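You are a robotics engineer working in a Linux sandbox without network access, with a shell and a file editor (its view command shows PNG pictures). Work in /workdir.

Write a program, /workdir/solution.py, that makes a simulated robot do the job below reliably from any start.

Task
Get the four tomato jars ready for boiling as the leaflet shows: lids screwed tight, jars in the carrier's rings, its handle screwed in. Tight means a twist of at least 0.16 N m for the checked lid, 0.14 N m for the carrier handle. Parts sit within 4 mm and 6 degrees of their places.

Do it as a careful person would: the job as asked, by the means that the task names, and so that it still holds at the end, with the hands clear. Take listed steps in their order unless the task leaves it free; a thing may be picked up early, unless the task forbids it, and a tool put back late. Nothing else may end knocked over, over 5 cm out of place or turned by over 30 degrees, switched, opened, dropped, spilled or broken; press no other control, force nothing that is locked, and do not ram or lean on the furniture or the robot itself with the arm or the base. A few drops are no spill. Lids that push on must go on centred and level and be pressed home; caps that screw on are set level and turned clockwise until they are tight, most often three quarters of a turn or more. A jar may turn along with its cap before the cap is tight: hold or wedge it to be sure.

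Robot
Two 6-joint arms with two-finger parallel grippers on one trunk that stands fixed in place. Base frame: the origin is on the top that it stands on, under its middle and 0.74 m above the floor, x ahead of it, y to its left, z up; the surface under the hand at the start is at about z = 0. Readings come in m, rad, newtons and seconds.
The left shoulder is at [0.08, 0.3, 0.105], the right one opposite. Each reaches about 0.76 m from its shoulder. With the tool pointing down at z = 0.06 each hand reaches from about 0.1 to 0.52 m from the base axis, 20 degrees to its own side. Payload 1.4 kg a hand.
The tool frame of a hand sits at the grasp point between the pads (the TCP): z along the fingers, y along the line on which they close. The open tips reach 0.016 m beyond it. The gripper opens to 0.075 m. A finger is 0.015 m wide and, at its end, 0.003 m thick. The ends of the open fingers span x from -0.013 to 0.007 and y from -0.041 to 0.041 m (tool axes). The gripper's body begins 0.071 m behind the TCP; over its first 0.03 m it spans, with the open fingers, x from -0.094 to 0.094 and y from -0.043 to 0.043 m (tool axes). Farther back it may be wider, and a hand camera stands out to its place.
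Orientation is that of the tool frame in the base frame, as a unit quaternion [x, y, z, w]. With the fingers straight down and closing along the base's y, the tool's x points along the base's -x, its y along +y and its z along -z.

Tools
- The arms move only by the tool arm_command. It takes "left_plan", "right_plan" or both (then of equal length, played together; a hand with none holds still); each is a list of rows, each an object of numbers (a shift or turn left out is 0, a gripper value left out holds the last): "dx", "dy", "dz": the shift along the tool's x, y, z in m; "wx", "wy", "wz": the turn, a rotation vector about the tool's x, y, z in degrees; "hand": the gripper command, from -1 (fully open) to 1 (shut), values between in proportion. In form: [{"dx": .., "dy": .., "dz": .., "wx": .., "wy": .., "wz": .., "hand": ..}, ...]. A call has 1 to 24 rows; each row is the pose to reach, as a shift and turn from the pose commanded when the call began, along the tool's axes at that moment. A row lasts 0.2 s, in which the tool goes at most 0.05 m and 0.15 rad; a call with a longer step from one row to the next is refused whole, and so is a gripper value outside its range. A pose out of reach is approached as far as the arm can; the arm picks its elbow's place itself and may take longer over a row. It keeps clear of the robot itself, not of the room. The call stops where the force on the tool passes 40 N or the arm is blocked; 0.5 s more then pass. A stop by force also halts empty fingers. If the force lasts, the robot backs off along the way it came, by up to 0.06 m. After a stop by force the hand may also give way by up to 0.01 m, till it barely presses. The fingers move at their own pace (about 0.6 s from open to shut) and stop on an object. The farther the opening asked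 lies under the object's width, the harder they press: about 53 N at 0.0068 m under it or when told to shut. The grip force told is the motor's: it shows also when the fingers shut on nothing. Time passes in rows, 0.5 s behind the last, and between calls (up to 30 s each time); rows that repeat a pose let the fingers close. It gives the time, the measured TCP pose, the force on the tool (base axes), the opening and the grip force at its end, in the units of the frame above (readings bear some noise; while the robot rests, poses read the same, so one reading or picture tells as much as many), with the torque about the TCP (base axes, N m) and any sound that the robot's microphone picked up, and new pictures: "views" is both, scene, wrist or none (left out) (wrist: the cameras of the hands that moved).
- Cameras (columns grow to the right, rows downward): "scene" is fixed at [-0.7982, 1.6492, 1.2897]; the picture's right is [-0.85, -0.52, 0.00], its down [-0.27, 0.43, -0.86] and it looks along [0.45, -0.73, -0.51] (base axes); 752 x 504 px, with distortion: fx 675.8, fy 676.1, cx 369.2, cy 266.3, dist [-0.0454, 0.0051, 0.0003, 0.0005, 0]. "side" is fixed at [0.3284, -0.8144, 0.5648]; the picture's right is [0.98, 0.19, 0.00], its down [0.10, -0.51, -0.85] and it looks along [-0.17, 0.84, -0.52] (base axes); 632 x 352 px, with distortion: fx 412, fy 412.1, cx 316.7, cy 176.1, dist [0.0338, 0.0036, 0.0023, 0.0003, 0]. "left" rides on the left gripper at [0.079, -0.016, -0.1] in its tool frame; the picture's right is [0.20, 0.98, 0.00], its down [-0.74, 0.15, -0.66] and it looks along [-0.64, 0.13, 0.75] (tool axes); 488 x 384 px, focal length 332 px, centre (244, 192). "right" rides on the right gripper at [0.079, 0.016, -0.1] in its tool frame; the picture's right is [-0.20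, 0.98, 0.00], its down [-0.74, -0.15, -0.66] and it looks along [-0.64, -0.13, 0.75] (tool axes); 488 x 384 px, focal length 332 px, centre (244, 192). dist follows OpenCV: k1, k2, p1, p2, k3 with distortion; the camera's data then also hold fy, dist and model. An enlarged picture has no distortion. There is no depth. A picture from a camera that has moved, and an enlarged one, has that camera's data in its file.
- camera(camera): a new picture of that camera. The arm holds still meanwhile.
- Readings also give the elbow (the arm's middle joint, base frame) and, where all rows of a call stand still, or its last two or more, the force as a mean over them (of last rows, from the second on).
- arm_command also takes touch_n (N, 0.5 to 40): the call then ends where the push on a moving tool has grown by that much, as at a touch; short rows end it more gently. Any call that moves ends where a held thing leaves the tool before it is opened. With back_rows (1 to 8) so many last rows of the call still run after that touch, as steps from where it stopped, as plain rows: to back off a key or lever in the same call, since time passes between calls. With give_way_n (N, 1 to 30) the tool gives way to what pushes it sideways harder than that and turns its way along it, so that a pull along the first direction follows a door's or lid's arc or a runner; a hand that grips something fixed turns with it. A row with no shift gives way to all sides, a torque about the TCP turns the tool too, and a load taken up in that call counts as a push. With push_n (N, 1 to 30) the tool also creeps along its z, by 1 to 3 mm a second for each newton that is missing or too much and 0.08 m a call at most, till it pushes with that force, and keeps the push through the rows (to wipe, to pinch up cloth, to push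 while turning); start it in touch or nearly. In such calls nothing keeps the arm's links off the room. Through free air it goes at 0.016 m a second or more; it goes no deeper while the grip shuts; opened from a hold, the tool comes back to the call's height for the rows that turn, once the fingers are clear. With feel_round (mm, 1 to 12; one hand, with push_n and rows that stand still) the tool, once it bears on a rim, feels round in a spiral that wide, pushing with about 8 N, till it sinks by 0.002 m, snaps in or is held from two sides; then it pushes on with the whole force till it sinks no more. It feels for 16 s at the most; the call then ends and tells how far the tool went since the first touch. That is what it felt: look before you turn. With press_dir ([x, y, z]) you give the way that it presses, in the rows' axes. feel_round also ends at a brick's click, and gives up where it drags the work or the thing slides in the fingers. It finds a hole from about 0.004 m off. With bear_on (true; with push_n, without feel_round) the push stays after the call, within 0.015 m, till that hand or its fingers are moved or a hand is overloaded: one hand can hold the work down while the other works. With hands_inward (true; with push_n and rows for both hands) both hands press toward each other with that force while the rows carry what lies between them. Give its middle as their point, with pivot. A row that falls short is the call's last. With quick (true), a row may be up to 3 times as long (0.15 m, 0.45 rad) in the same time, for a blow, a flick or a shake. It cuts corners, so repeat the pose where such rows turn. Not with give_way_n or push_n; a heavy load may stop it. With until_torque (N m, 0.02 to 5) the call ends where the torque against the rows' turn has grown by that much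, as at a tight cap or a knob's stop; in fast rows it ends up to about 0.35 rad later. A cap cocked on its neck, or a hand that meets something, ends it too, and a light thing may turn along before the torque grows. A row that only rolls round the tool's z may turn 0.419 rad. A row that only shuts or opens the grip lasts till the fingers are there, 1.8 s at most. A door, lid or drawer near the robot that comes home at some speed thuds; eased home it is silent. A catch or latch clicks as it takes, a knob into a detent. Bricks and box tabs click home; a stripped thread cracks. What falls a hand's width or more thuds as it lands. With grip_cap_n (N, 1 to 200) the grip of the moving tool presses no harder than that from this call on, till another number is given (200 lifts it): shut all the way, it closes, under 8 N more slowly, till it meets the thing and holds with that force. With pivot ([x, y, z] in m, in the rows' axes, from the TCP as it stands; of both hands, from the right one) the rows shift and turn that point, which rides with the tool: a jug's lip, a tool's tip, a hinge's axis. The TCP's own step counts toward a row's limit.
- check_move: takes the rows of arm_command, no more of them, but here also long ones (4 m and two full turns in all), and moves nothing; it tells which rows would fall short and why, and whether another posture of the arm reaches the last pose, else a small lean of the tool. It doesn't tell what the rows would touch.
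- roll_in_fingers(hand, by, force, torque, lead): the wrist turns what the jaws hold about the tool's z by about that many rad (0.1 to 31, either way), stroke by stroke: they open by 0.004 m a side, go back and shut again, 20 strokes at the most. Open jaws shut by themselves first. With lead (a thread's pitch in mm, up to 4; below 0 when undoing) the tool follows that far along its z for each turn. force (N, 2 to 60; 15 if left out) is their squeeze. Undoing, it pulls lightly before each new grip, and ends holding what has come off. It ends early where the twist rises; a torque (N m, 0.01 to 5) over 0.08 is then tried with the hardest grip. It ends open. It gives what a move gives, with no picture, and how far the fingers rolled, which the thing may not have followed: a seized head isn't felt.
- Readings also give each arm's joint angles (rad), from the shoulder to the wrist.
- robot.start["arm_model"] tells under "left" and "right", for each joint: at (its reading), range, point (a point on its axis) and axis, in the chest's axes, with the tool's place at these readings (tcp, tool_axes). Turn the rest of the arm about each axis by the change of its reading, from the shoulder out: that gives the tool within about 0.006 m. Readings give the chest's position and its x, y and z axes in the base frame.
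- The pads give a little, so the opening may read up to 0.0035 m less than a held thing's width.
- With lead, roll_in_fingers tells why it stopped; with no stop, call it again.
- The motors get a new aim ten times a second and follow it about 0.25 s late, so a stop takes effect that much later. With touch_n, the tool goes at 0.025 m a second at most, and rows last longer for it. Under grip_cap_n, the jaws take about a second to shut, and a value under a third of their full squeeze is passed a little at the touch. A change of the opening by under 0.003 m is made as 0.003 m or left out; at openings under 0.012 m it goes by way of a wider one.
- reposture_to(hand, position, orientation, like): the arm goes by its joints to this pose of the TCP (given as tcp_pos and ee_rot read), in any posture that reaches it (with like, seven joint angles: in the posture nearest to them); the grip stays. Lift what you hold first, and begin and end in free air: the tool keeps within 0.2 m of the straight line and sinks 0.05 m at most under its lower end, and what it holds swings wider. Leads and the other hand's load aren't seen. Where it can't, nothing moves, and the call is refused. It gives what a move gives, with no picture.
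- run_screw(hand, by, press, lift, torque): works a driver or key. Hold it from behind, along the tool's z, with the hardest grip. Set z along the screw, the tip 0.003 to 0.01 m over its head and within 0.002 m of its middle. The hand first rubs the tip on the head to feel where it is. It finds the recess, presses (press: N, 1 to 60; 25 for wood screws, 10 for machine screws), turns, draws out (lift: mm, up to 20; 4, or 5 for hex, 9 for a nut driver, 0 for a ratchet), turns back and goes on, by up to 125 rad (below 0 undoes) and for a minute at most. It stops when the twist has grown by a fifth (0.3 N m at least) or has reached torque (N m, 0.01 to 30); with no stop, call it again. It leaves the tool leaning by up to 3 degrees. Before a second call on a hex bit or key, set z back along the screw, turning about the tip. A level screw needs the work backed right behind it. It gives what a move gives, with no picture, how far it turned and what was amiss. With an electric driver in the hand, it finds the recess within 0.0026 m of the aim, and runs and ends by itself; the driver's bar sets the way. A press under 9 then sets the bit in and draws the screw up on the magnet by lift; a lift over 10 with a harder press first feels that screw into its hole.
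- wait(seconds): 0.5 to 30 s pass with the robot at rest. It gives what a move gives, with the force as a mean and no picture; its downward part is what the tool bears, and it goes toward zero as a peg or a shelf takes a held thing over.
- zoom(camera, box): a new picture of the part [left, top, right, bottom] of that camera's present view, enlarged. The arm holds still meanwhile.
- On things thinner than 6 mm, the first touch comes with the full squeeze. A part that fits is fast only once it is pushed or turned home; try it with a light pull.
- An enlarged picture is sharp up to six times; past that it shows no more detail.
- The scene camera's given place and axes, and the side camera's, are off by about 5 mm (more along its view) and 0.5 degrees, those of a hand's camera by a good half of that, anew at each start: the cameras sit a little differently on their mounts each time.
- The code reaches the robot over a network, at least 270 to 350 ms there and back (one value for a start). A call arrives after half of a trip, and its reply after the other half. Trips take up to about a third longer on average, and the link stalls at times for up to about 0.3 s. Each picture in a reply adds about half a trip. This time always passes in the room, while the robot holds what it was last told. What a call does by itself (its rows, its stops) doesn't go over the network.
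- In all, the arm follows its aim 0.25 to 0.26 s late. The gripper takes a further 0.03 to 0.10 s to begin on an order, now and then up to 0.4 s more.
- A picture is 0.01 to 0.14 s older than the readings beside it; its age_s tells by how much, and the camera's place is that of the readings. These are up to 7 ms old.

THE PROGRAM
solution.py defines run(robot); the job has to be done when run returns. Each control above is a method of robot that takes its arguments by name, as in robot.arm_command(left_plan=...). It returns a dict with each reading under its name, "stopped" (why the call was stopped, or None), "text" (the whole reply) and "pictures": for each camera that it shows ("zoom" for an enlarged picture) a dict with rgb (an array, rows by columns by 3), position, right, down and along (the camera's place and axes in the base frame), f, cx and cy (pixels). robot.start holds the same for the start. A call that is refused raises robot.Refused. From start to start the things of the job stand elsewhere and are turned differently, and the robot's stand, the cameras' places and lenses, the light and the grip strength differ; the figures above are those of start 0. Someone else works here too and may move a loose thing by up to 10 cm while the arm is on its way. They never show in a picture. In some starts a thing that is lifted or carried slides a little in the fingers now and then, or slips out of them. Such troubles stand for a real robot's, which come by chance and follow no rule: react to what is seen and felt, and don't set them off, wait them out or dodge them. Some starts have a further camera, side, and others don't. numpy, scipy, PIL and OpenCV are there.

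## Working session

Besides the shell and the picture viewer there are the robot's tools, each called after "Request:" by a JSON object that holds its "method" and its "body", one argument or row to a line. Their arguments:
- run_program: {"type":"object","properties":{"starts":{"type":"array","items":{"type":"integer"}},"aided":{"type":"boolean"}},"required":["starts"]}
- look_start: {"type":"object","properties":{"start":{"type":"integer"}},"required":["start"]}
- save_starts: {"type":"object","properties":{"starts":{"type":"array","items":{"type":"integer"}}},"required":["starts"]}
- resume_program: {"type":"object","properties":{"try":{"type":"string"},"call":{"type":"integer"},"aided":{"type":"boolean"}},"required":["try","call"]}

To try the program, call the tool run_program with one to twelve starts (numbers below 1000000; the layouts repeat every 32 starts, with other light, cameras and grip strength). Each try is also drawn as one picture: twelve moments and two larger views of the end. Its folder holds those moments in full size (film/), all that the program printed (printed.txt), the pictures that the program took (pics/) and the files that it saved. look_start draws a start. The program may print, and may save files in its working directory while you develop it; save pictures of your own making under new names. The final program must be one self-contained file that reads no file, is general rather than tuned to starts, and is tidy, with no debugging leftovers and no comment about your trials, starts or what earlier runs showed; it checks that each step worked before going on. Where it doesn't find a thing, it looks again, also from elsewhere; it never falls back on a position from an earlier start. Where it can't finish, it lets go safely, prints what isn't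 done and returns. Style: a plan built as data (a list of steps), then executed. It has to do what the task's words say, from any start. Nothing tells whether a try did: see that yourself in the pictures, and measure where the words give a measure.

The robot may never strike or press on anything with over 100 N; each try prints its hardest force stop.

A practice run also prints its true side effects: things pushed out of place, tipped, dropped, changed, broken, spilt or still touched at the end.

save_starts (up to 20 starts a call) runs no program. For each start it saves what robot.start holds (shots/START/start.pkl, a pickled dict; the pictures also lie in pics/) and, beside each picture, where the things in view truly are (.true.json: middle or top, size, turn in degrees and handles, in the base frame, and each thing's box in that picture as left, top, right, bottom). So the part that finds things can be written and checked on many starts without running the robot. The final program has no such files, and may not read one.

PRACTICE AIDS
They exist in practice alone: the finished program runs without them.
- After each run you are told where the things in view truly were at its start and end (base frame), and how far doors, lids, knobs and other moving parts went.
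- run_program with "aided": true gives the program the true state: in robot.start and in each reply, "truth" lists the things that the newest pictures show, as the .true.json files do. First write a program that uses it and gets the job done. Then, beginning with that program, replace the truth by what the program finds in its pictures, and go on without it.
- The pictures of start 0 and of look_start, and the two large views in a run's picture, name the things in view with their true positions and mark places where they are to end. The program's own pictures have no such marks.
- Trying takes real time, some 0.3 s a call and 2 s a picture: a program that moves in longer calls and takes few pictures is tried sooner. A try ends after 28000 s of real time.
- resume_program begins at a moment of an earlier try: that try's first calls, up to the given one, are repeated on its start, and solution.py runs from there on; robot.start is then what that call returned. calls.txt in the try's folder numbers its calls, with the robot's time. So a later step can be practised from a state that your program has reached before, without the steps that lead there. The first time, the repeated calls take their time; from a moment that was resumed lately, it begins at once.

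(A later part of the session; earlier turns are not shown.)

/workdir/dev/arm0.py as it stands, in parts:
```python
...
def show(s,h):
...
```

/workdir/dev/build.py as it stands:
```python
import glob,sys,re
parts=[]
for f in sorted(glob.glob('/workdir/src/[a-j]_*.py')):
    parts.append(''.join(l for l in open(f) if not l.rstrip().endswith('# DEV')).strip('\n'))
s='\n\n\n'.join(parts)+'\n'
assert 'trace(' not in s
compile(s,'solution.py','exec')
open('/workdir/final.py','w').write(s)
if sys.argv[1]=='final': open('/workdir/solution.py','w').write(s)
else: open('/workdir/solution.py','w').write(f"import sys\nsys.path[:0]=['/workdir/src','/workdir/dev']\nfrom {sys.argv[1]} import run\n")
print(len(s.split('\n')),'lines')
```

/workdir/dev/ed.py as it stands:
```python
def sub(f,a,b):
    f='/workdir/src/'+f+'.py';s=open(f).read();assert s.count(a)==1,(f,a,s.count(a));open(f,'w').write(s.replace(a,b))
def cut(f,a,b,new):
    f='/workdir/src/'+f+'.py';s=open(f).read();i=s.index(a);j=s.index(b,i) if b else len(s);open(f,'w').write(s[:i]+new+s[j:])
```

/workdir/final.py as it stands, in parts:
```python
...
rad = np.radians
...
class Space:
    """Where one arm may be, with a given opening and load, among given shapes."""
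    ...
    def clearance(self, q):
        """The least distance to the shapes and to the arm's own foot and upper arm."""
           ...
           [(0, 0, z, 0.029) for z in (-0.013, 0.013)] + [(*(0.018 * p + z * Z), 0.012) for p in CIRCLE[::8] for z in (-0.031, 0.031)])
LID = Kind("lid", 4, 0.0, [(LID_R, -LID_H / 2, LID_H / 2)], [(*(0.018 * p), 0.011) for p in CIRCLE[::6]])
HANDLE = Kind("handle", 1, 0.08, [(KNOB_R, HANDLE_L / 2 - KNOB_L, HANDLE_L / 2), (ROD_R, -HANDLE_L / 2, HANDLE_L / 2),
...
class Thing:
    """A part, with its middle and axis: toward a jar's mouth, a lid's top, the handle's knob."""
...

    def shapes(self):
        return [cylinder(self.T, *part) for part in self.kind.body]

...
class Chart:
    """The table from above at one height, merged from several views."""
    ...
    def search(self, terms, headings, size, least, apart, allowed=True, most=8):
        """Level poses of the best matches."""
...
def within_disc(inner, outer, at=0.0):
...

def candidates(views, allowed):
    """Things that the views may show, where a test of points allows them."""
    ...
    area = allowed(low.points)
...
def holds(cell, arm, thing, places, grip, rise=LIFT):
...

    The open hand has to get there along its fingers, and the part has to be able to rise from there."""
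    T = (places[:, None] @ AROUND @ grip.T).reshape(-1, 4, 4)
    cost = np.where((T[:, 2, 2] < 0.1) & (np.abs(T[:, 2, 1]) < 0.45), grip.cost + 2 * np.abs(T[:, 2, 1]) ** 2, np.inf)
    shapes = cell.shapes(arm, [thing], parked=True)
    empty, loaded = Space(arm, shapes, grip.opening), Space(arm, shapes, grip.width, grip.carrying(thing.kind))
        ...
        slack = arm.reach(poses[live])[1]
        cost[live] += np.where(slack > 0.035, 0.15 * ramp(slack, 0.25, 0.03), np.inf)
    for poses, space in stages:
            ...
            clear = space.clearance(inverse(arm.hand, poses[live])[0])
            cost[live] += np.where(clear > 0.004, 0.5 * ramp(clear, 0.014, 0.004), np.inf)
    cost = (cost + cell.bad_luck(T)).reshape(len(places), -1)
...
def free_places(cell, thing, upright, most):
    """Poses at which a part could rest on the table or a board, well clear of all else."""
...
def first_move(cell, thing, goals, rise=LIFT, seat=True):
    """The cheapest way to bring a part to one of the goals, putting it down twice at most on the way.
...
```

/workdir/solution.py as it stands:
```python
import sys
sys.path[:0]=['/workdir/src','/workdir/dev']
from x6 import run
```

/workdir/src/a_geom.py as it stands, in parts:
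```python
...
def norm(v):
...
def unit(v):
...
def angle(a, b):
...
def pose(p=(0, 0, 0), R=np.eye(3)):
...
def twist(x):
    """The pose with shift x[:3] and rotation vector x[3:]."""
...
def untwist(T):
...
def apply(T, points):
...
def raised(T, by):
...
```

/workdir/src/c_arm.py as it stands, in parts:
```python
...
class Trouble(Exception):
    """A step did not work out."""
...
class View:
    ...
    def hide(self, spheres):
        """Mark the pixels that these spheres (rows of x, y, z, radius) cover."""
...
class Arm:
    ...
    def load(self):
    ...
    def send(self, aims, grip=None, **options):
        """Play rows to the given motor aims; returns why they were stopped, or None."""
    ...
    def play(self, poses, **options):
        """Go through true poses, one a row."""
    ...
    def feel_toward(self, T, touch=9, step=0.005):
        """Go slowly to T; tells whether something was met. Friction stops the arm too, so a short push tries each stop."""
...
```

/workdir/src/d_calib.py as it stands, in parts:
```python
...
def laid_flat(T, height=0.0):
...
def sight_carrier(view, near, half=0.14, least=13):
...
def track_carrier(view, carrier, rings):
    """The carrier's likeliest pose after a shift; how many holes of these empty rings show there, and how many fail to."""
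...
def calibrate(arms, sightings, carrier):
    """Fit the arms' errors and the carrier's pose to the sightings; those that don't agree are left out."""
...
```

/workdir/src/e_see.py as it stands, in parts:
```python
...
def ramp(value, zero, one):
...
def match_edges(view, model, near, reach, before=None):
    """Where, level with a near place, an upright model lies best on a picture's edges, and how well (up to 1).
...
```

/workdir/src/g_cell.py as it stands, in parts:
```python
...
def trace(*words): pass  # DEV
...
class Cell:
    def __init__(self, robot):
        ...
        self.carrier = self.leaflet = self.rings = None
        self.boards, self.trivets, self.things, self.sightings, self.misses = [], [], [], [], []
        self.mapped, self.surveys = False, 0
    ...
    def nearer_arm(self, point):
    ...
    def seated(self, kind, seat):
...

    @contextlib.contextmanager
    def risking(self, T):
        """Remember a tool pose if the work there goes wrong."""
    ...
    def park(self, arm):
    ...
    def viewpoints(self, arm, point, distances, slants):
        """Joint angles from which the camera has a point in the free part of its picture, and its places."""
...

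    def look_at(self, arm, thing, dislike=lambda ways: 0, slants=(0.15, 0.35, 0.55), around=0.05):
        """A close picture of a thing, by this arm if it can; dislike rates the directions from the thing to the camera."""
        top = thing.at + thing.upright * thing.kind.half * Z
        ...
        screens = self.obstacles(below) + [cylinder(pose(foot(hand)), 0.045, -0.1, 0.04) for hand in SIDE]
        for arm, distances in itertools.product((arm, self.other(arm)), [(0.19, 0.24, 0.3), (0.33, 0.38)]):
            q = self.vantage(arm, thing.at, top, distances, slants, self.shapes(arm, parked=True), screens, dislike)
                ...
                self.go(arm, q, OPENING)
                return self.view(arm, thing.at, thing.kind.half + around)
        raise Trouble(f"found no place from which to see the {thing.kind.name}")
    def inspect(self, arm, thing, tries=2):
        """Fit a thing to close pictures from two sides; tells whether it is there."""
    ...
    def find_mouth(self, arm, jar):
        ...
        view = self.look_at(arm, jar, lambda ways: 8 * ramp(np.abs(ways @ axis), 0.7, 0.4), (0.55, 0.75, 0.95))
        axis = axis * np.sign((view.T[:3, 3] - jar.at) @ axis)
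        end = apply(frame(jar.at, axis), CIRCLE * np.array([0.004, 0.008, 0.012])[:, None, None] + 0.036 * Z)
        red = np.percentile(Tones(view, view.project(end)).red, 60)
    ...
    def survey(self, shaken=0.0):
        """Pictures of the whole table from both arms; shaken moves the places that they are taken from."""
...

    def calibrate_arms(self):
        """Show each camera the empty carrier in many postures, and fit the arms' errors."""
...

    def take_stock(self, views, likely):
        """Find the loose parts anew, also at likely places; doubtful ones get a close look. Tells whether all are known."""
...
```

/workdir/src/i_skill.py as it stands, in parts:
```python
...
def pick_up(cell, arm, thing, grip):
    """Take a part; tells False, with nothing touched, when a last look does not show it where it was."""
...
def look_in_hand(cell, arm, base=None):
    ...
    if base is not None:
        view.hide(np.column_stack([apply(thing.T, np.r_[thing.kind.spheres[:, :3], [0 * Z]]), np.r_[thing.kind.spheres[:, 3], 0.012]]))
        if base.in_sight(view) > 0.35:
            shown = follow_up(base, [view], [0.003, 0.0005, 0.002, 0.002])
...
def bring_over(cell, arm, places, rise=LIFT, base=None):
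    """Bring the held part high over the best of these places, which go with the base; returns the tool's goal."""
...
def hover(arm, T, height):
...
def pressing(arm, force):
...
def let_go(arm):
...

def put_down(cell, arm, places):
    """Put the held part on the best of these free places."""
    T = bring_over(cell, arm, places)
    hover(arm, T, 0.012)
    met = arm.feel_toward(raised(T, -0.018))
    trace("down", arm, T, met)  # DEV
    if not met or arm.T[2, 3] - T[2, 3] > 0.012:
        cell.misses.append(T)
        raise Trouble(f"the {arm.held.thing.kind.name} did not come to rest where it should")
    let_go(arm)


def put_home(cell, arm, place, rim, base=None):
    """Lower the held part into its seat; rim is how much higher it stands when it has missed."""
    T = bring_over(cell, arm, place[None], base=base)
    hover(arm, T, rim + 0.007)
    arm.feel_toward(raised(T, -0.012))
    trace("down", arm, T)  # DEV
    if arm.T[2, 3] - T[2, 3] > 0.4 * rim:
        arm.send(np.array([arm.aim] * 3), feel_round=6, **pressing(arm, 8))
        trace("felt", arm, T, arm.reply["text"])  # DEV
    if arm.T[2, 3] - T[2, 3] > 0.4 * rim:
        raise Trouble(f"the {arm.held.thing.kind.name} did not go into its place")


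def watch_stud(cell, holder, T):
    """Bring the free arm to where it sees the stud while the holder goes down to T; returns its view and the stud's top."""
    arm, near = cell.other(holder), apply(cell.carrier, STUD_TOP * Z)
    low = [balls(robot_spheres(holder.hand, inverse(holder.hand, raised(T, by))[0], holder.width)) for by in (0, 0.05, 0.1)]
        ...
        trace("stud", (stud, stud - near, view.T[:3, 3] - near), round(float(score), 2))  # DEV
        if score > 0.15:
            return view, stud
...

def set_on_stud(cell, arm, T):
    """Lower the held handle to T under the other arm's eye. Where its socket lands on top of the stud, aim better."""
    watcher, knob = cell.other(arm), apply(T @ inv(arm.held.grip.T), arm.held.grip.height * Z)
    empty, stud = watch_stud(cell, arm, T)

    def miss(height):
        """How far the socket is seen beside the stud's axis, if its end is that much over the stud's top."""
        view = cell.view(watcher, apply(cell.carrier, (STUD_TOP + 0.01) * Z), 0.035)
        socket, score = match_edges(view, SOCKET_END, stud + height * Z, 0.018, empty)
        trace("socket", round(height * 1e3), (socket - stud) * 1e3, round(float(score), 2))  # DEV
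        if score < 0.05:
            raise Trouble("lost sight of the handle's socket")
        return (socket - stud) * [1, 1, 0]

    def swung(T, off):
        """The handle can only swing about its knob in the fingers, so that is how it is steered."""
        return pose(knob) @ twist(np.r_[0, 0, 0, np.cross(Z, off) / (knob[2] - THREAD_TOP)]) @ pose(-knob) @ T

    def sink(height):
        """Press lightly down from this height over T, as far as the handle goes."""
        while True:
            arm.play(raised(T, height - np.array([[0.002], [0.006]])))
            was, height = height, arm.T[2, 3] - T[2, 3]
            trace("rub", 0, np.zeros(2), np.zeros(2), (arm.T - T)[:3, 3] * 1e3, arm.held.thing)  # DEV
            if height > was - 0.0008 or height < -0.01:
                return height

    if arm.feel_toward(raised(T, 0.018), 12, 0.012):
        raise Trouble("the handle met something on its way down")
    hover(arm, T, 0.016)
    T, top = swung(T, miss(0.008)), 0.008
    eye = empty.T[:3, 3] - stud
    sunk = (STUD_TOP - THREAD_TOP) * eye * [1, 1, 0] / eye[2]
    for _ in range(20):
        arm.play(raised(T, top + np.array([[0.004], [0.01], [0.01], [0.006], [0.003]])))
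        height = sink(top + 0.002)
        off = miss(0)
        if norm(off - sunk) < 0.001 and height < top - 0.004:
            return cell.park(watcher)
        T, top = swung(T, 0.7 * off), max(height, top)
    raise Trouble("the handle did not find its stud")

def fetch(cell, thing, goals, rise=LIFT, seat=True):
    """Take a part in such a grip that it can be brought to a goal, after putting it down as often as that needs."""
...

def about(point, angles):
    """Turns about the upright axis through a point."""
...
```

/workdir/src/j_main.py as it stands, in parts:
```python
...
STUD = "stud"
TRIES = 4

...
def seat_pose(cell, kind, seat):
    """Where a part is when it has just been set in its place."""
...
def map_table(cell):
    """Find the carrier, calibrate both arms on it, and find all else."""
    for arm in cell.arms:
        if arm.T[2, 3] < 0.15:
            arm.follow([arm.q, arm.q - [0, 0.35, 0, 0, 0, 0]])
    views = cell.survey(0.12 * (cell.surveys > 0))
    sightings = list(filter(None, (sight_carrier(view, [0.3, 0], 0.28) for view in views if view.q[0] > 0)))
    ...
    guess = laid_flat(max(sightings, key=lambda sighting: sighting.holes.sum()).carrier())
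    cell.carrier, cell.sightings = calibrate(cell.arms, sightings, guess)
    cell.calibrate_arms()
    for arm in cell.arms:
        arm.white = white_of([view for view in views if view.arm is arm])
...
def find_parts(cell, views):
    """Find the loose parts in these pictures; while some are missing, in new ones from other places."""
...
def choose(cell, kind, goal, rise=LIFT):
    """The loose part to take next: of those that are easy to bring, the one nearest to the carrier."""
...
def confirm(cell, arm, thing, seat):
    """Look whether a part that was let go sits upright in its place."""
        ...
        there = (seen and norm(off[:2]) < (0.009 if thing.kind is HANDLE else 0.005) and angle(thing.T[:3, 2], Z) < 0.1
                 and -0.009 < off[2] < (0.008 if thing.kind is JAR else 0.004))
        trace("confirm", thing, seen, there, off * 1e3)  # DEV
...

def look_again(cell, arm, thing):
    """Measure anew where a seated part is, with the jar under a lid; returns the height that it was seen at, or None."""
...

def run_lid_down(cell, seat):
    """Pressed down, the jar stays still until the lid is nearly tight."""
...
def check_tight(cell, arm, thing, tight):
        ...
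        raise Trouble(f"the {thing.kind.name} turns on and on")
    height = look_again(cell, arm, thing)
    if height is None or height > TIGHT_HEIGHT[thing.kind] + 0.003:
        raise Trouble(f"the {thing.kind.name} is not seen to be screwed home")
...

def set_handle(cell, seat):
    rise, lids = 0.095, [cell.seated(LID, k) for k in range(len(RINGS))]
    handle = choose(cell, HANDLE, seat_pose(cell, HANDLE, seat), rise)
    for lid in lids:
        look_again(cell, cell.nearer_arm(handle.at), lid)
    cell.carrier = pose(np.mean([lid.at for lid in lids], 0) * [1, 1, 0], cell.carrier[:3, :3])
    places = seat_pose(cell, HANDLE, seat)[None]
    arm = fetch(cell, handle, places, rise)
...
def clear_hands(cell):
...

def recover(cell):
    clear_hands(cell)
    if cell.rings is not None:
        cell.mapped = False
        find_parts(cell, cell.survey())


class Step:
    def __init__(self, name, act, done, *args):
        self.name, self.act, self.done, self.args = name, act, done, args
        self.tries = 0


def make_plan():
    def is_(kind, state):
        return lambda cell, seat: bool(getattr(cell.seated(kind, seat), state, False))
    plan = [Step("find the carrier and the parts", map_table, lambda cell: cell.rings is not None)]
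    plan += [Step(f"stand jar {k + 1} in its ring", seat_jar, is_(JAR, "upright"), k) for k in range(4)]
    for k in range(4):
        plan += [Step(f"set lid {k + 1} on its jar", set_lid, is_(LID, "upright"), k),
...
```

```bash
cd /workdir/dev; python3 - <<'E'
from ed import *
sub('f_find','''    def shapes(self):
''','''    def spheres(self):
        return np.column_stack([apply(self.T, self.kind.spheres[:, :3]), self.kind.spheres[:, 3]])

    def shapes(self):
''')
sub('f_find','''[(*(0.018 * p), 0.011) for p in CIRCLE[::6]])''','''[(*(0.018 * p), 0.011) for p in [0 * Z, *CIRCLE[::6]]])''')
sub('f_find','''def candidates(views, allowed):''','''def find_full_carrier(views, like):
    """The carrier's pose by the tops of its four jars, turned much like before; None if they don't show."""
    tops = Chart(views, 0.087)
    layer = ramp(cv2.blur(tops.reddish, (5, 5)), 0, 0.3)
    terms = [(layer, factor, lambda x, y, test=test: test(np.abs(x) - RINGS[0, 0], np.abs(y) - RINGS[0, 1]))
             for factor, test in ((1, within_disc(0, 0.02)), (-0.7, within_disc(0.033, 0.04)))]
    found = tops.search(terms, np.arctan2(like[1, 0], like[0, 0]) + rad(np.arange(-24, 25, 3)), 0.09, 0.45, 0.1, most=1)
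    return laid_flat(found[0]) if found else None


def candidates(views, allowed):''')
sub('g_cell','''    @contextlib.contextmanager
    def risking''','''    def empty_rings(self):
        return self.rings[[self.seated(JAR, k) is None for k in range(len(RINGS))]]

    def move_carrier(self, carrier):
        for thing in self.things:
            if thing.seat is not None:
                thing.T = pose(apply(carrier @ inv(self.carrier), thing.at))
        self.carrier = carrier

    def carrier_in(self, view):
        """The carrier's pose as the holes of its empty rings show it, and how many more of them show than fail to."""
        for thing in self.things:
            view.hide(thing.spheres())
        carrier, hits, misses = track_carrier(view, self.carrier, self.empty_rings())
        return carrier, hits - misses

    @contextlib.contextmanager
    def risking''')
sub('g_cell','''    def look_at(self, arm, thing, dislike=lambda ways: 0, slants=(0.15, 0.35, 0.55), around=0.05):
        """A close picture of a thing, by this arm if it can; dislike rates the directions from the thing to the camera."""''',
'''    def look_at(self, arm, thing, dislike=lambda ways: 0, slants=(0.15, 0.35, 0.55), wide=False):
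        """A picture of a thing, by this arm if it can; dislike rates the directions from the thing to the camera."""''')
sub('g_cell','''[(0.19, 0.24, 0.3), (0.33, 0.38)]):''','''[(0.28, 0.31) if wide else (0.19, 0.24, 0.3), (0.33, 0.38)]):''')
sub('g_cell','''return self.view(arm, thing.at, thing.kind.half + around)''','''return self.view(arm, None if wide else thing.at, thing.kind.half + 0.05)''')
sub('g_cell','''        axis = axis * np.sign((view.T[:3, 3] - jar.at) @ axis)
''','''        facing = unit(view.T[:3, 3] - jar.at) @ axis
        if abs(facing) < 0.45:
            return
        axis = axis * np.sign(facing)
''')
# calibration: repeat when the sightings don't agree
cut('g_cell','    def calibrate_arms','    def take_stock','''    def calibrate_arms(self, sightings):
        """Show each camera the empty carrier in many more postures, and fit the arms' errors."""
        centre, taken = self.carrier[:3, 3], []
        for arm in self.arms[::-1]:
            self.park(self.other(arm))
            q = self.viewpoints(arm, centre, (0.27, 0.32, 0.38), (0.1, 0.3, 0.5, 0.65))[0]
            q = q[Space(arm, self.shapes(arm)).clearance(q) > 0.03]
            chosen, apart = [], q[:, 5] + 9
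            while len(chosen) < min(8, len(q)):
                chosen.append(q[apart.argmax()])
                apart = np.minimum(apart, norm((q - chosen[-1]) * [1, 1, 1, 1, 1, 0.5]))
            for goal in sorted(chosen, key=lambda q: -q[5]):
                self.go(arm, goal, margin=0.025)
                taken += filter(None, [sight_carrier(self.view(arm, centre, 0.115), centre)])
        self.carrier, agreeing = calibrate(self.arms, sightings + taken, self.carrier)
        trace("calibrated", len(sightings), len(taken), len(agreeing))  # DEV
        if min(sum(sighting.view.arm is arm for sighting in agreeing) for arm in self.arms) < 4:
            raise Trouble("saw the carrier too seldom to calibrate the arms")
        if len(agreeing) < len(sightings + taken) - 2:
            raise Trouble("the pictures of the carrier do not agree")

''')
sub('g_cell','self.boards, self.trivets, self.things, self.sightings, self.misses = [], [], [], [], []','self.boards, self.trivets, self.things, self.misses = [], [], [], []')
sub('j_main','''    cell.carrier, cell.sightings = calibrate(cell.arms, sightings, guess)
    cell.calibrate_arms()
''','''    cell.carrier, sightings = calibrate(cell.arms, sightings, guess)
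    cell.calibrate_arms(sightings)
''')
sub('j_main','''    for arm in cell.arms:
        if arm.T[2, 3] < 0.15:
''','''    for arm in cell.arms:
        arm.errors = ERROR_MEAN.copy()
        if arm.T[2, 3] < 0.15:
''')
# relaxed limits once a part is in the hand
sub('h_plan','''    The open hand has to get there along its fingers, and the part has to be able to rise from there."""
''','''    The open hand has to get there along its fingers, and the part has to be able to rise from there.
    A plan keeps some room to spare, since the part will not sit in the fingers quite as planned."""
    least_slack, least_clear = (0.01, 0.001) if arm.held else (0.035, 0.004)
''')
sub('h_plan','np.where(slack > 0.035, 0.15','np.where(slack > least_slack, 0.15')
sub('h_plan','cost[live] += np.where(clear > 0.004, 0.5 * ramp(clear, 0.014, 0.004), np.inf)','cost[live] += np.where(clear > least_clear, 0.65 * ramp(clear, 0.014, 0.001), np.inf)')
sub('i_skill','''        view.hide(np.column_stack([apply(thing.T, np.r_[thing.kind.spheres[:, :3], [0 * Z]]), np.r_[thing.kind.spheres[:, 3], 0.012]]))
''','''        view.hide(thing.spheres())
''')
cut('i_skill','def put_down','def watch_stud','''def put_down(cell, arm, places):
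    """Put the held part on the best of these free places."""
    T = bring_over(cell, arm, places)
    with cell.risking(T):
        hover(arm, T, 0.016)
        met = arm.feel_toward(raised(T, -0.018))
        trace("down", arm, T, met)  # DEV
        if not met or arm.T[2, 3] - T[2, 3] > 0.014:
            raise Trouble(f"the {arm.held.thing.kind.name} did not come to rest where it should")
    let_go(arm)


def put_home(cell, arm, T, rim):
    """Lower the held part into its seat, where the tool is at T; rim is how much higher it stands when it has missed."""
    with cell.risking(T):
        hover(arm, T, rim + 0.007)
        met = arm.feel_toward(raised(T, -0.012))
        trace("down", arm, T, met)  # DEV
        if not met and not arm.feel_toward(raised(T, -0.022)):
            raise Trouble(f"the {arm.held.thing.kind.name} met nothing to rest on")
        if arm.T[2, 3] - T[2, 3] > 0.4 * rim:
            arm.send(np.array([arm.aim] * 3), feel_round=6, **pressing(arm, 8))
            trace("felt", arm, T, arm.reply["text"])  # DEV
        if arm.T[2, 3] - T[2, 3] > 0.7 * rim:
            raise Trouble(f"the {arm.held.thing.kind.name} did not go into its place")


''')
sub('i_skill','if score > 0.15:','if score > 0.35:')
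cut('i_skill','def set_on_stud','def fetch','''def set_on_stud(cell, arm, T):
    """Lower the held handle to T under the other arm's eye. Where its socket lands on top of the stud, aim better."""
    watcher, knob = cell.other(arm), apply(T @ inv(arm.held.grip.T), arm.held.grip.height * Z)
    empty, stud = watch_stud(cell, arm, T)

    def socket_at(*heights):
        """For each height of its end over the stud's top, how far the socket is seen beside the stud, and how clearly."""
        view = cell.view(watcher, apply(cell.carrier, (STUD_TOP + 0.01) * Z), 0.035)
        found = [match_edges(view, SOCKET_END, stud + height * Z, 0.018, empty) for height in heights]
        trace("socket", *[w for socket, score in found for w in ((socket - stud) * 1e3, round(float(score), 2))])  # DEV
        if max(score for _, score in found) < 0.1:
            raise Trouble("lost sight of the handle's socket")
        return [((socket - stud) * [1, 1, 0], score) for socket, score in found]

    def landing():
        """How far beside the stud the socket has landed, and whether it looks sunk onto it."""
        (off, on_top), (sunk_off, sunk) = socket_at(0, THREAD_TOP - STUD_TOP)
        return off, sunk > on_top and norm(sunk_off) < 0.003

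    def swung(T, off):
        """The handle can only swing about its knob in the fingers, so that is how it is steered."""
        return pose(knob) @ twist(np.r_[0, 0, 0, np.cross(Z, off) / (knob[2] - THREAD_TOP)]) @ pose(-knob) @ T

    def sink(height):
        """Press lightly down from this height over T, as far as the handle goes."""
        while True:
            arm.play(raised(T, height - np.array([[0.002], [0.006]])))
            was, height = height, arm.T[2, 3] - T[2, 3]
            trace("rub", 0, np.zeros(2), np.zeros(2), (arm.T - T)[:3, 3] * 1e3, arm.held.thing)  # DEV
            if height > was - 0.0008 or height < -0.01:
                return height

    if arm.feel_toward(raised(T, 0.018), 12, 0.012):
        raise Trouble("the handle met something on its way down")
    hover(arm, T, 0.016)
    T, top, creep = swung(T, socket_at(0.008)[0][0]), 0.008, np.zeros(3)
    for k in range(20):
        arm.play(raised(T, top + np.array([[0.012], [0.01], [0.006], [0.003]])))
        height = sink(top + 0.002)
        off, sunk = landing()
        top = max(height, top)
        if not sunk and norm(off) < 0.003:
            arm.play(pose(0.002 * np.r_[CIRCLE[::8], CIRCLE[::8], [0 * Z]] + (height - 0.005) * Z) @ T)
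            was, height = height, sink(height)
            sunk = height < was - 0.002 and landing()[1]
        if sunk and height < top - 0.004:
            return cell.park(watcher)
        arm.play(raised(T, top + np.array([[0.004], [0.01]])))
        creep += 0.3 * (k > 0) * np.clip(off, -0.003, 0.003)
        T = swung(T, 0.7 * off + creep)
    raise Trouble("the handle did not find its stud")


''')
cut('i_skill','def fetch','def about','''def fetch(cell, thing, goals, rise=LIFT):
    """Take a part in such a grip that it can be brought to a goal, after putting it down as often as that needs.

    A lying jar whose ends can't be seen is first laid in the open."""
    for _ in range(7):
        arm = first_move(cell, thing, goals, rise)[1] if thing.views else cell.nearer_arm(thing.at)
        if not cell.inspect(arm, thing, 3):
            raise Trouble(f"the {thing.kind.name} is no longer where it was")
        known = thing.kind is not JAR or thing.upright or thing.mouth_seen
        aims = goals if known else free_places(cell, thing, False, 40)
        cost, arm, grip, place = first_move(cell, thing, aims, rise, known)
        trace("plan", thing, round(cost, 2), arm.hand, (GRIPS[thing.kind] + CRAMPED_GRIPS[thing.kind]).index(grip), None if place is None else (place[:3, 3], place[:3, 2]))  # DEV
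        if np.isinf(cost):
            break
        if pick_up(cell, arm, thing, grip):
            if place is None and known:
                return arm
            put_down(cell, arm, aims if place is None else place[None])
    raise Trouble(f"found no way to bring the {thing.kind.name} to its place")


''')
sub('j_main','TRIES = 4','TRIES = 7')
sub('j_main','''                 and -0.009 < off[2] < (0.008 if thing.kind is JAR else 0.004))''','''                 and (-0.005 < off[2] < 0.008 if thing.kind is JAR else -0.009 < off[2] < 0.004))''')
cut('j_main','def look_again','def run_lid_down','''def measure(cell, arm, thing):
    """Measure anew where a seated part is, with the jar under a lid; returns the height that it was seen at."""
    stack = [(other, other.at[2]) for other in cell.things if other.seat == thing.seat]
    if not cell.inspect(arm, thing, 4):
        thing.seat = None
        raise Trouble(f"the {thing.kind.name} is no longer where it was")
    trace("again", thing)  # DEV
    x, y, height = thing.at
    for other, z in stack:
        other.T = pose([x, y, z])
    return height


def measure_load(cell, arm):
    """Measure all four jars anew, and place the carrier by them."""
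    tops = [cell.seated(LID, k) or cell.seated(JAR, k) for k in range(len(RINGS))]
    for top in tops:
        measure(cell, arm, top)
    places = np.array([top.at for top in tops]) * [1, 1, 0]
    cell.carrier = pose(places.mean(0), rot(2, np.arctan2(np.cross(cell.rings, places)[:, 2].sum(), (cell.rings * places).sum())))


def look_again(cell, arm, thing):
    """Measure a seated part anew, and the whole load if it has shifted."""
    was = thing.at
    height = measure(cell, arm, thing)
    if norm((thing.at - was)[:2]) > 0.0045 and thing.kind is not HANDLE:
        measure_load(cell, arm)
    return height


def follow_carrier(cell):
    """Look where the carrier stands now, until a picture shows it where it is expected."""
    seen = np.zeros((0, 1, 3))
    for _ in range(5):
        mark = Thing(LID, pose(apply(cell.carrier, cell.empty_rings().mean(0) + PLATE_H * Z)))
        view = cell.look_at(cell.nearer_arm(mark.at), mark, lambda ways: 4 * ramp(angle(ways, seen), 0.3, 0.1).sum(0), (0.05, 0.15, 0.3), True)
        seen = np.r_[seen, [[view.T[:3, 3] - mark.at]]]
        was, (carrier, holes) = cell.carrier, cell.carrier_in(view)
        trace("ring", untwist(inv(was) @ carrier)[[0, 1, 5]] * [1e3, 1e3, 57], round(holes, 1))  # DEV
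        if holes > 4:
            cell.move_carrier(carrier)
            if norm((carrier - was)[:3, 3]) < 0.008:
                return
    raise Trouble("the carrier is no longer where it was")


def seat_jar(cell, seat):
    follow_carrier(cell)
    place = seat_pose(cell, JAR, seat)
    arm = fetch(cell, choose(cell, JAR, place), place[None])
    for _ in range(2):
        T = bring_over(cell, arm, seat_pose(cell, JAR, seat)[None])
        carrier, holes = cell.carrier_in(cell.view(arm))
        trace("under", untwist(inv(cell.carrier) @ carrier)[[0, 1, 5]] * [1e3, 1e3, 57], round(holes, 1))  # DEV
        if holes > -2 and (holes < 4 or norm((carrier - cell.carrier)[:3, 3]) < 0.006):
            break
        follow_carrier(cell)
    else:
        T = bring_over(cell, arm, seat_pose(cell, JAR, seat)[None])
    put_home(cell, arm, T, RING_TOP - PLATE_H)
    confirm(cell, arm, let_go(arm), seat)


def set_lid(cell, seat):
    jar = cell.seated(JAR, seat)
    lid = choose(cell, LID, seat_pose(cell, LID, seat))
    look_again(cell, cell.nearer_arm(lid.at), jar)
    places = seat_pose(cell, LID, seat)[None]
    arm = fetch(cell, lid, places)
    put_home(cell, arm, bring_over(cell, arm, places, base=jar), 0.006)
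    confirm(cell, arm, let_go(arm), seat)


''')
sub('j_main','''    height = look_again(cell, arm, thing)
    if height is None or height > TIGHT_HEIGHT[thing.kind] + 0.003:''','''    if look_again(cell, arm, thing) > TIGHT_HEIGHT[thing.kind] + 0.003:''')
cut('j_main','def set_handle','    places = seat_pose(cell, HANDLE','''def set_handle(cell, seat):
    rise = 0.095
    handle = choose(cell, HANDLE, seat_pose(cell, HANDLE, seat), rise)
    measure_load(cell, cell.nearer_arm(handle.at))
''')
cut('j_main','def recover','class Step','''def recover(cell):
    """After a trouble, empty the hands and look over the whole table again."""
    clear_hands(cell)
    if cell.rings is None:
        return
    cell.mapped = False
    views = cell.survey()
    if len(cell.empty_rings()):
        carrier, hits, misses = max((track_carrier(view, cell.carrier, cell.empty_rings()) for view in views), key=lambda found: found[1])
        carrier = carrier if hits > 5 else None
    else:
        carrier = find_full_carrier(views, cell.carrier)
    trace("carrier", None if carrier is None else untwist(inv(cell.carrier) @ carrier)[[0, 1, 5]] * [1e3, 1e3, 57])  # DEV
    if carrier is not None and norm((carrier - cell.carrier)[:3, 3]) > 0.012:
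        cell.move_carrier(carrier)
    find_parts(cell, views)


''')
E
grep -h -E " confirm (lid|jar|handle)" ../runs/023*/notes.txt | awk '{print $5, $(NF)}' | sed 's/\[[0-9]*//' | tr '\n' ' '; echo; grep -h " again " ../runs/023*/notes.txt | sed 's/.*again \([a-z]*\)\[ *[-0-9]* *[-0-9]* *\([0-9]*\).*/\1\2/' | tr '\n' ' '
```

```text
jar 0.6] jar 0.8] jar 0.6] jar 0.8] lid -1.3] lid -1.5] lid -1.3] lid -1.7] jar ] jar 2.2] jar 2.4] jar 1.7] lid -2.8] lid -1.6] lid -2.2] lid -2.3] handle -1.6] jar 0.2] jar 2.3] jar 0.7] jar 0.4] lid -1.9] lid -1.9] lid ] lid -1.7] handle -2.5] jar 0.6] jar 0.7] jar 1.1] jar 2.8] lid -1.6] lid -1.3] lid -2.1] lid -2.1] handle -2.1] 
jar50 lid88 lid85 lid84 jar51 lid89 lid86 lid85 jar51 lid89 lid86 lid85 jar52 jar51 lid90 lid87 lid85 lid85 lid84 lid84 lid86 lid86 lid87 lid86 lid86 lid86 lid86 lid85 lid87 lid85 lid85 lid86 lid86 jar52 lid89 lid85 lid85 jar51 lid90 lid86 lid86 lid85 jar51 lid89 lid85 lid85 jar52 lid89 lid86 lid86 lid85 lid86 lid84 lid85 lid86 lid86 lid85 lid86 handle82 handle75 jar53 lid89 lid86 lid86 jar51 lid89 lid86 lid86 lid86 jar51 lid90 lid86 lid86 jar52 lid89 lid86 lid86 lid86 lid87 lid84 lid85 handle82 handle76 jar52 lid90 lid85 lid85 jar53 lid89 lid86 lid86 lid85 jar51 lid88 lid86 lid87 lid87 lid86 lid85 jar52 lid90 lid87 lid86 lid85 lid85 lid85 lid85 lid85 lid86 lid86 lid86 lid85 handle83 handle75 
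```

```bash
cd /workdir/dev; python3 - <<'E'
from ed import *
cut('j_main','''    for _ in range(2):
        T = bring_over(cell, arm, seat_pose(cell, JAR''','    put_home(cell, arm, T, RING_TOP','''    T = bring_over(cell, arm, place[None])
    carrier, holes = cell.carrier_in(cell.view(arm))
    trace("under", untwist(inv(cell.carrier) @ carrier)[[0, 1, 5]] * [1e3, 1e3, 57], round(holes, 1))  # DEV
    if holes < -2 or holes > 4 and norm((carrier - cell.carrier)[:3, 3]) > 0.006:
        follow_carrier(cell)
        T = bring_over(cell, arm, seat_pose(cell, JAR, seat)[None])
''')
E
grep TROUBLE ../runs/023*/notes.txt | cut -c1-150
cat > t42.py <<'E'
from dv import *
import glob,os
for d in sorted(glob.glob(f'/workdir/runs/{sys.argv[1]}')):
    run=os.path.basename(d);V=views(run);L=pickle.load(open(d+'/log.pkl','rb'))
    for l in open(d+'/notes.txt'):
        w=l.split()
        if 'TROUBLE' in l and ('lid' in l or 'handle' in l) or 'STEP find' in l:
            k=int(w[2][1:]);vs=V[k:k+22]
            if len(vs)<20: continue
            c=[x for v in vs for x in v.truth if x['name']=='jar carrier'][-1];C=pose([*c['centre'][:2],0],rot(2,rad(c['yaw'])))
            T=find_full_carrier(vs,C);print(run,k,None if T is None else (untwist(inv(C)@T)[[0,1,5]]*[1e3,1e3,57]).round(1))
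E
python3 t42.py '023*'
```

```text
../runs/023_start15/notes.txt:1088.6 c515 v122 TROUBLE set lid 4 on its jar the lid is no longer where it was
../runs/023_start15/notes.txt:1547.5 c763 v172 TROUBLE set the handle on its stud the handle did not find its stud
../runs/023_start15/notes.txt:1898.7 c1022 v207 TROUBLE set the handle on its stud the handle did not find its stud
../runs/023_start15/notes.txt:2079.7 c1123 v242 TROUBLE set the handle on its stud the handle did not find its stud
../runs/023_start15/notes.txt:2255.2 c1215 v279 TROUBLE set the handle on its stud the fingers met something on their way to the handle
../runs/023_start17/notes.txt: 896.0 c428 v104 TROUBLE tighten lid 2 the jar slipped out of the fingers that held it still
../runs/023_start17/notes.txt:1770.5 c918 v173 TROUBLE set the handle on its stud the handle did not find its stud
../runs/023_start20/notes.txt:1080.1 c495 v121 TROUBLE tighten lid 2 found no free way for the right arm
../runs/023_start8/notes.txt: 798.2 c395 v96 TROUBLE tighten lid 2 the fingers met something on their way to the lid
../runs/023_start8/notes.txt:1132.5 c555 v136 TROUBLE tighten lid 3 the fingers did not close on the jar as they should
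../runs/023_start8/notes.txt:1277.8 c624 v163 TROUBLE tighten lid 3 the fingers did not close on the jar as they should
../runs/023_start8/notes.txt:1445.8 c694 v190 TROUBLE tighten lid 3 the fingers did not close on the jar as they should
../runs/023_start8/notes.txt:1826.7 c865 v230 TROUBLE tighten lid 4 the fingers met something on their way to the lid
../runs/023_start8/notes.txt:2103.8 c1000 v273 TROUBLE set the handle on its stud the handle met something on its way down
023_start15 0 None
023_start15 122 [-0.4 -3.   3. ]
023_start15 172 [-3.4 -2.5 -0. ]
023_start15 207 [-3.4 -2.5 -0. ]
023_start15 242 [-4.1 -0.4  0. ]
023_start15 279 [-1.5 -3.8  0. ]
023_start17 0 None
023_start17 104 [ 2.1 -0.8 -0. ]
023_start17 173 [-2.2  1.7 -3. ]
023_start20 0 [-320.1   72.9   11.9]
023_start20 121 [ 1.  -0.1  3. ]
023_start8 0 None
023_start8 96 [1.3 4.9 0. ]
023_start8 136 [1.3 2.9 3. ]
023_start8 163 [1.2 1.9 0. ]
023_start8 190 [-0.8  7.2  0. ]
023_start8 230 [-0.9  6.3  0. ]
023_start8 273 [-0.8  7.2  0. ]
```

```bash
cd /workdir/dev; python3 - <<'E'
from ed import *
sub('f_find','''    found = tops.search(terms, np.arctan2(like[1, 0], like[0, 0]) + rad(np.arange(-24, 25, 3)), 0.09, 0.45, 0.1, most=1)
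''','''    headings = np.arctan2(like[1, 0], like[0, 0]) + rad(np.arange(-24, 25, 3))
    found = tops.search(terms, headings, 0.09, 0.45, 0.1, norm(tops.points - like[:3, 3]) < 0.18, 1)
''')
E
cd ..; python3 dev/build.py devrun; python3 -c "import final"
```

```text
2172 lines
```

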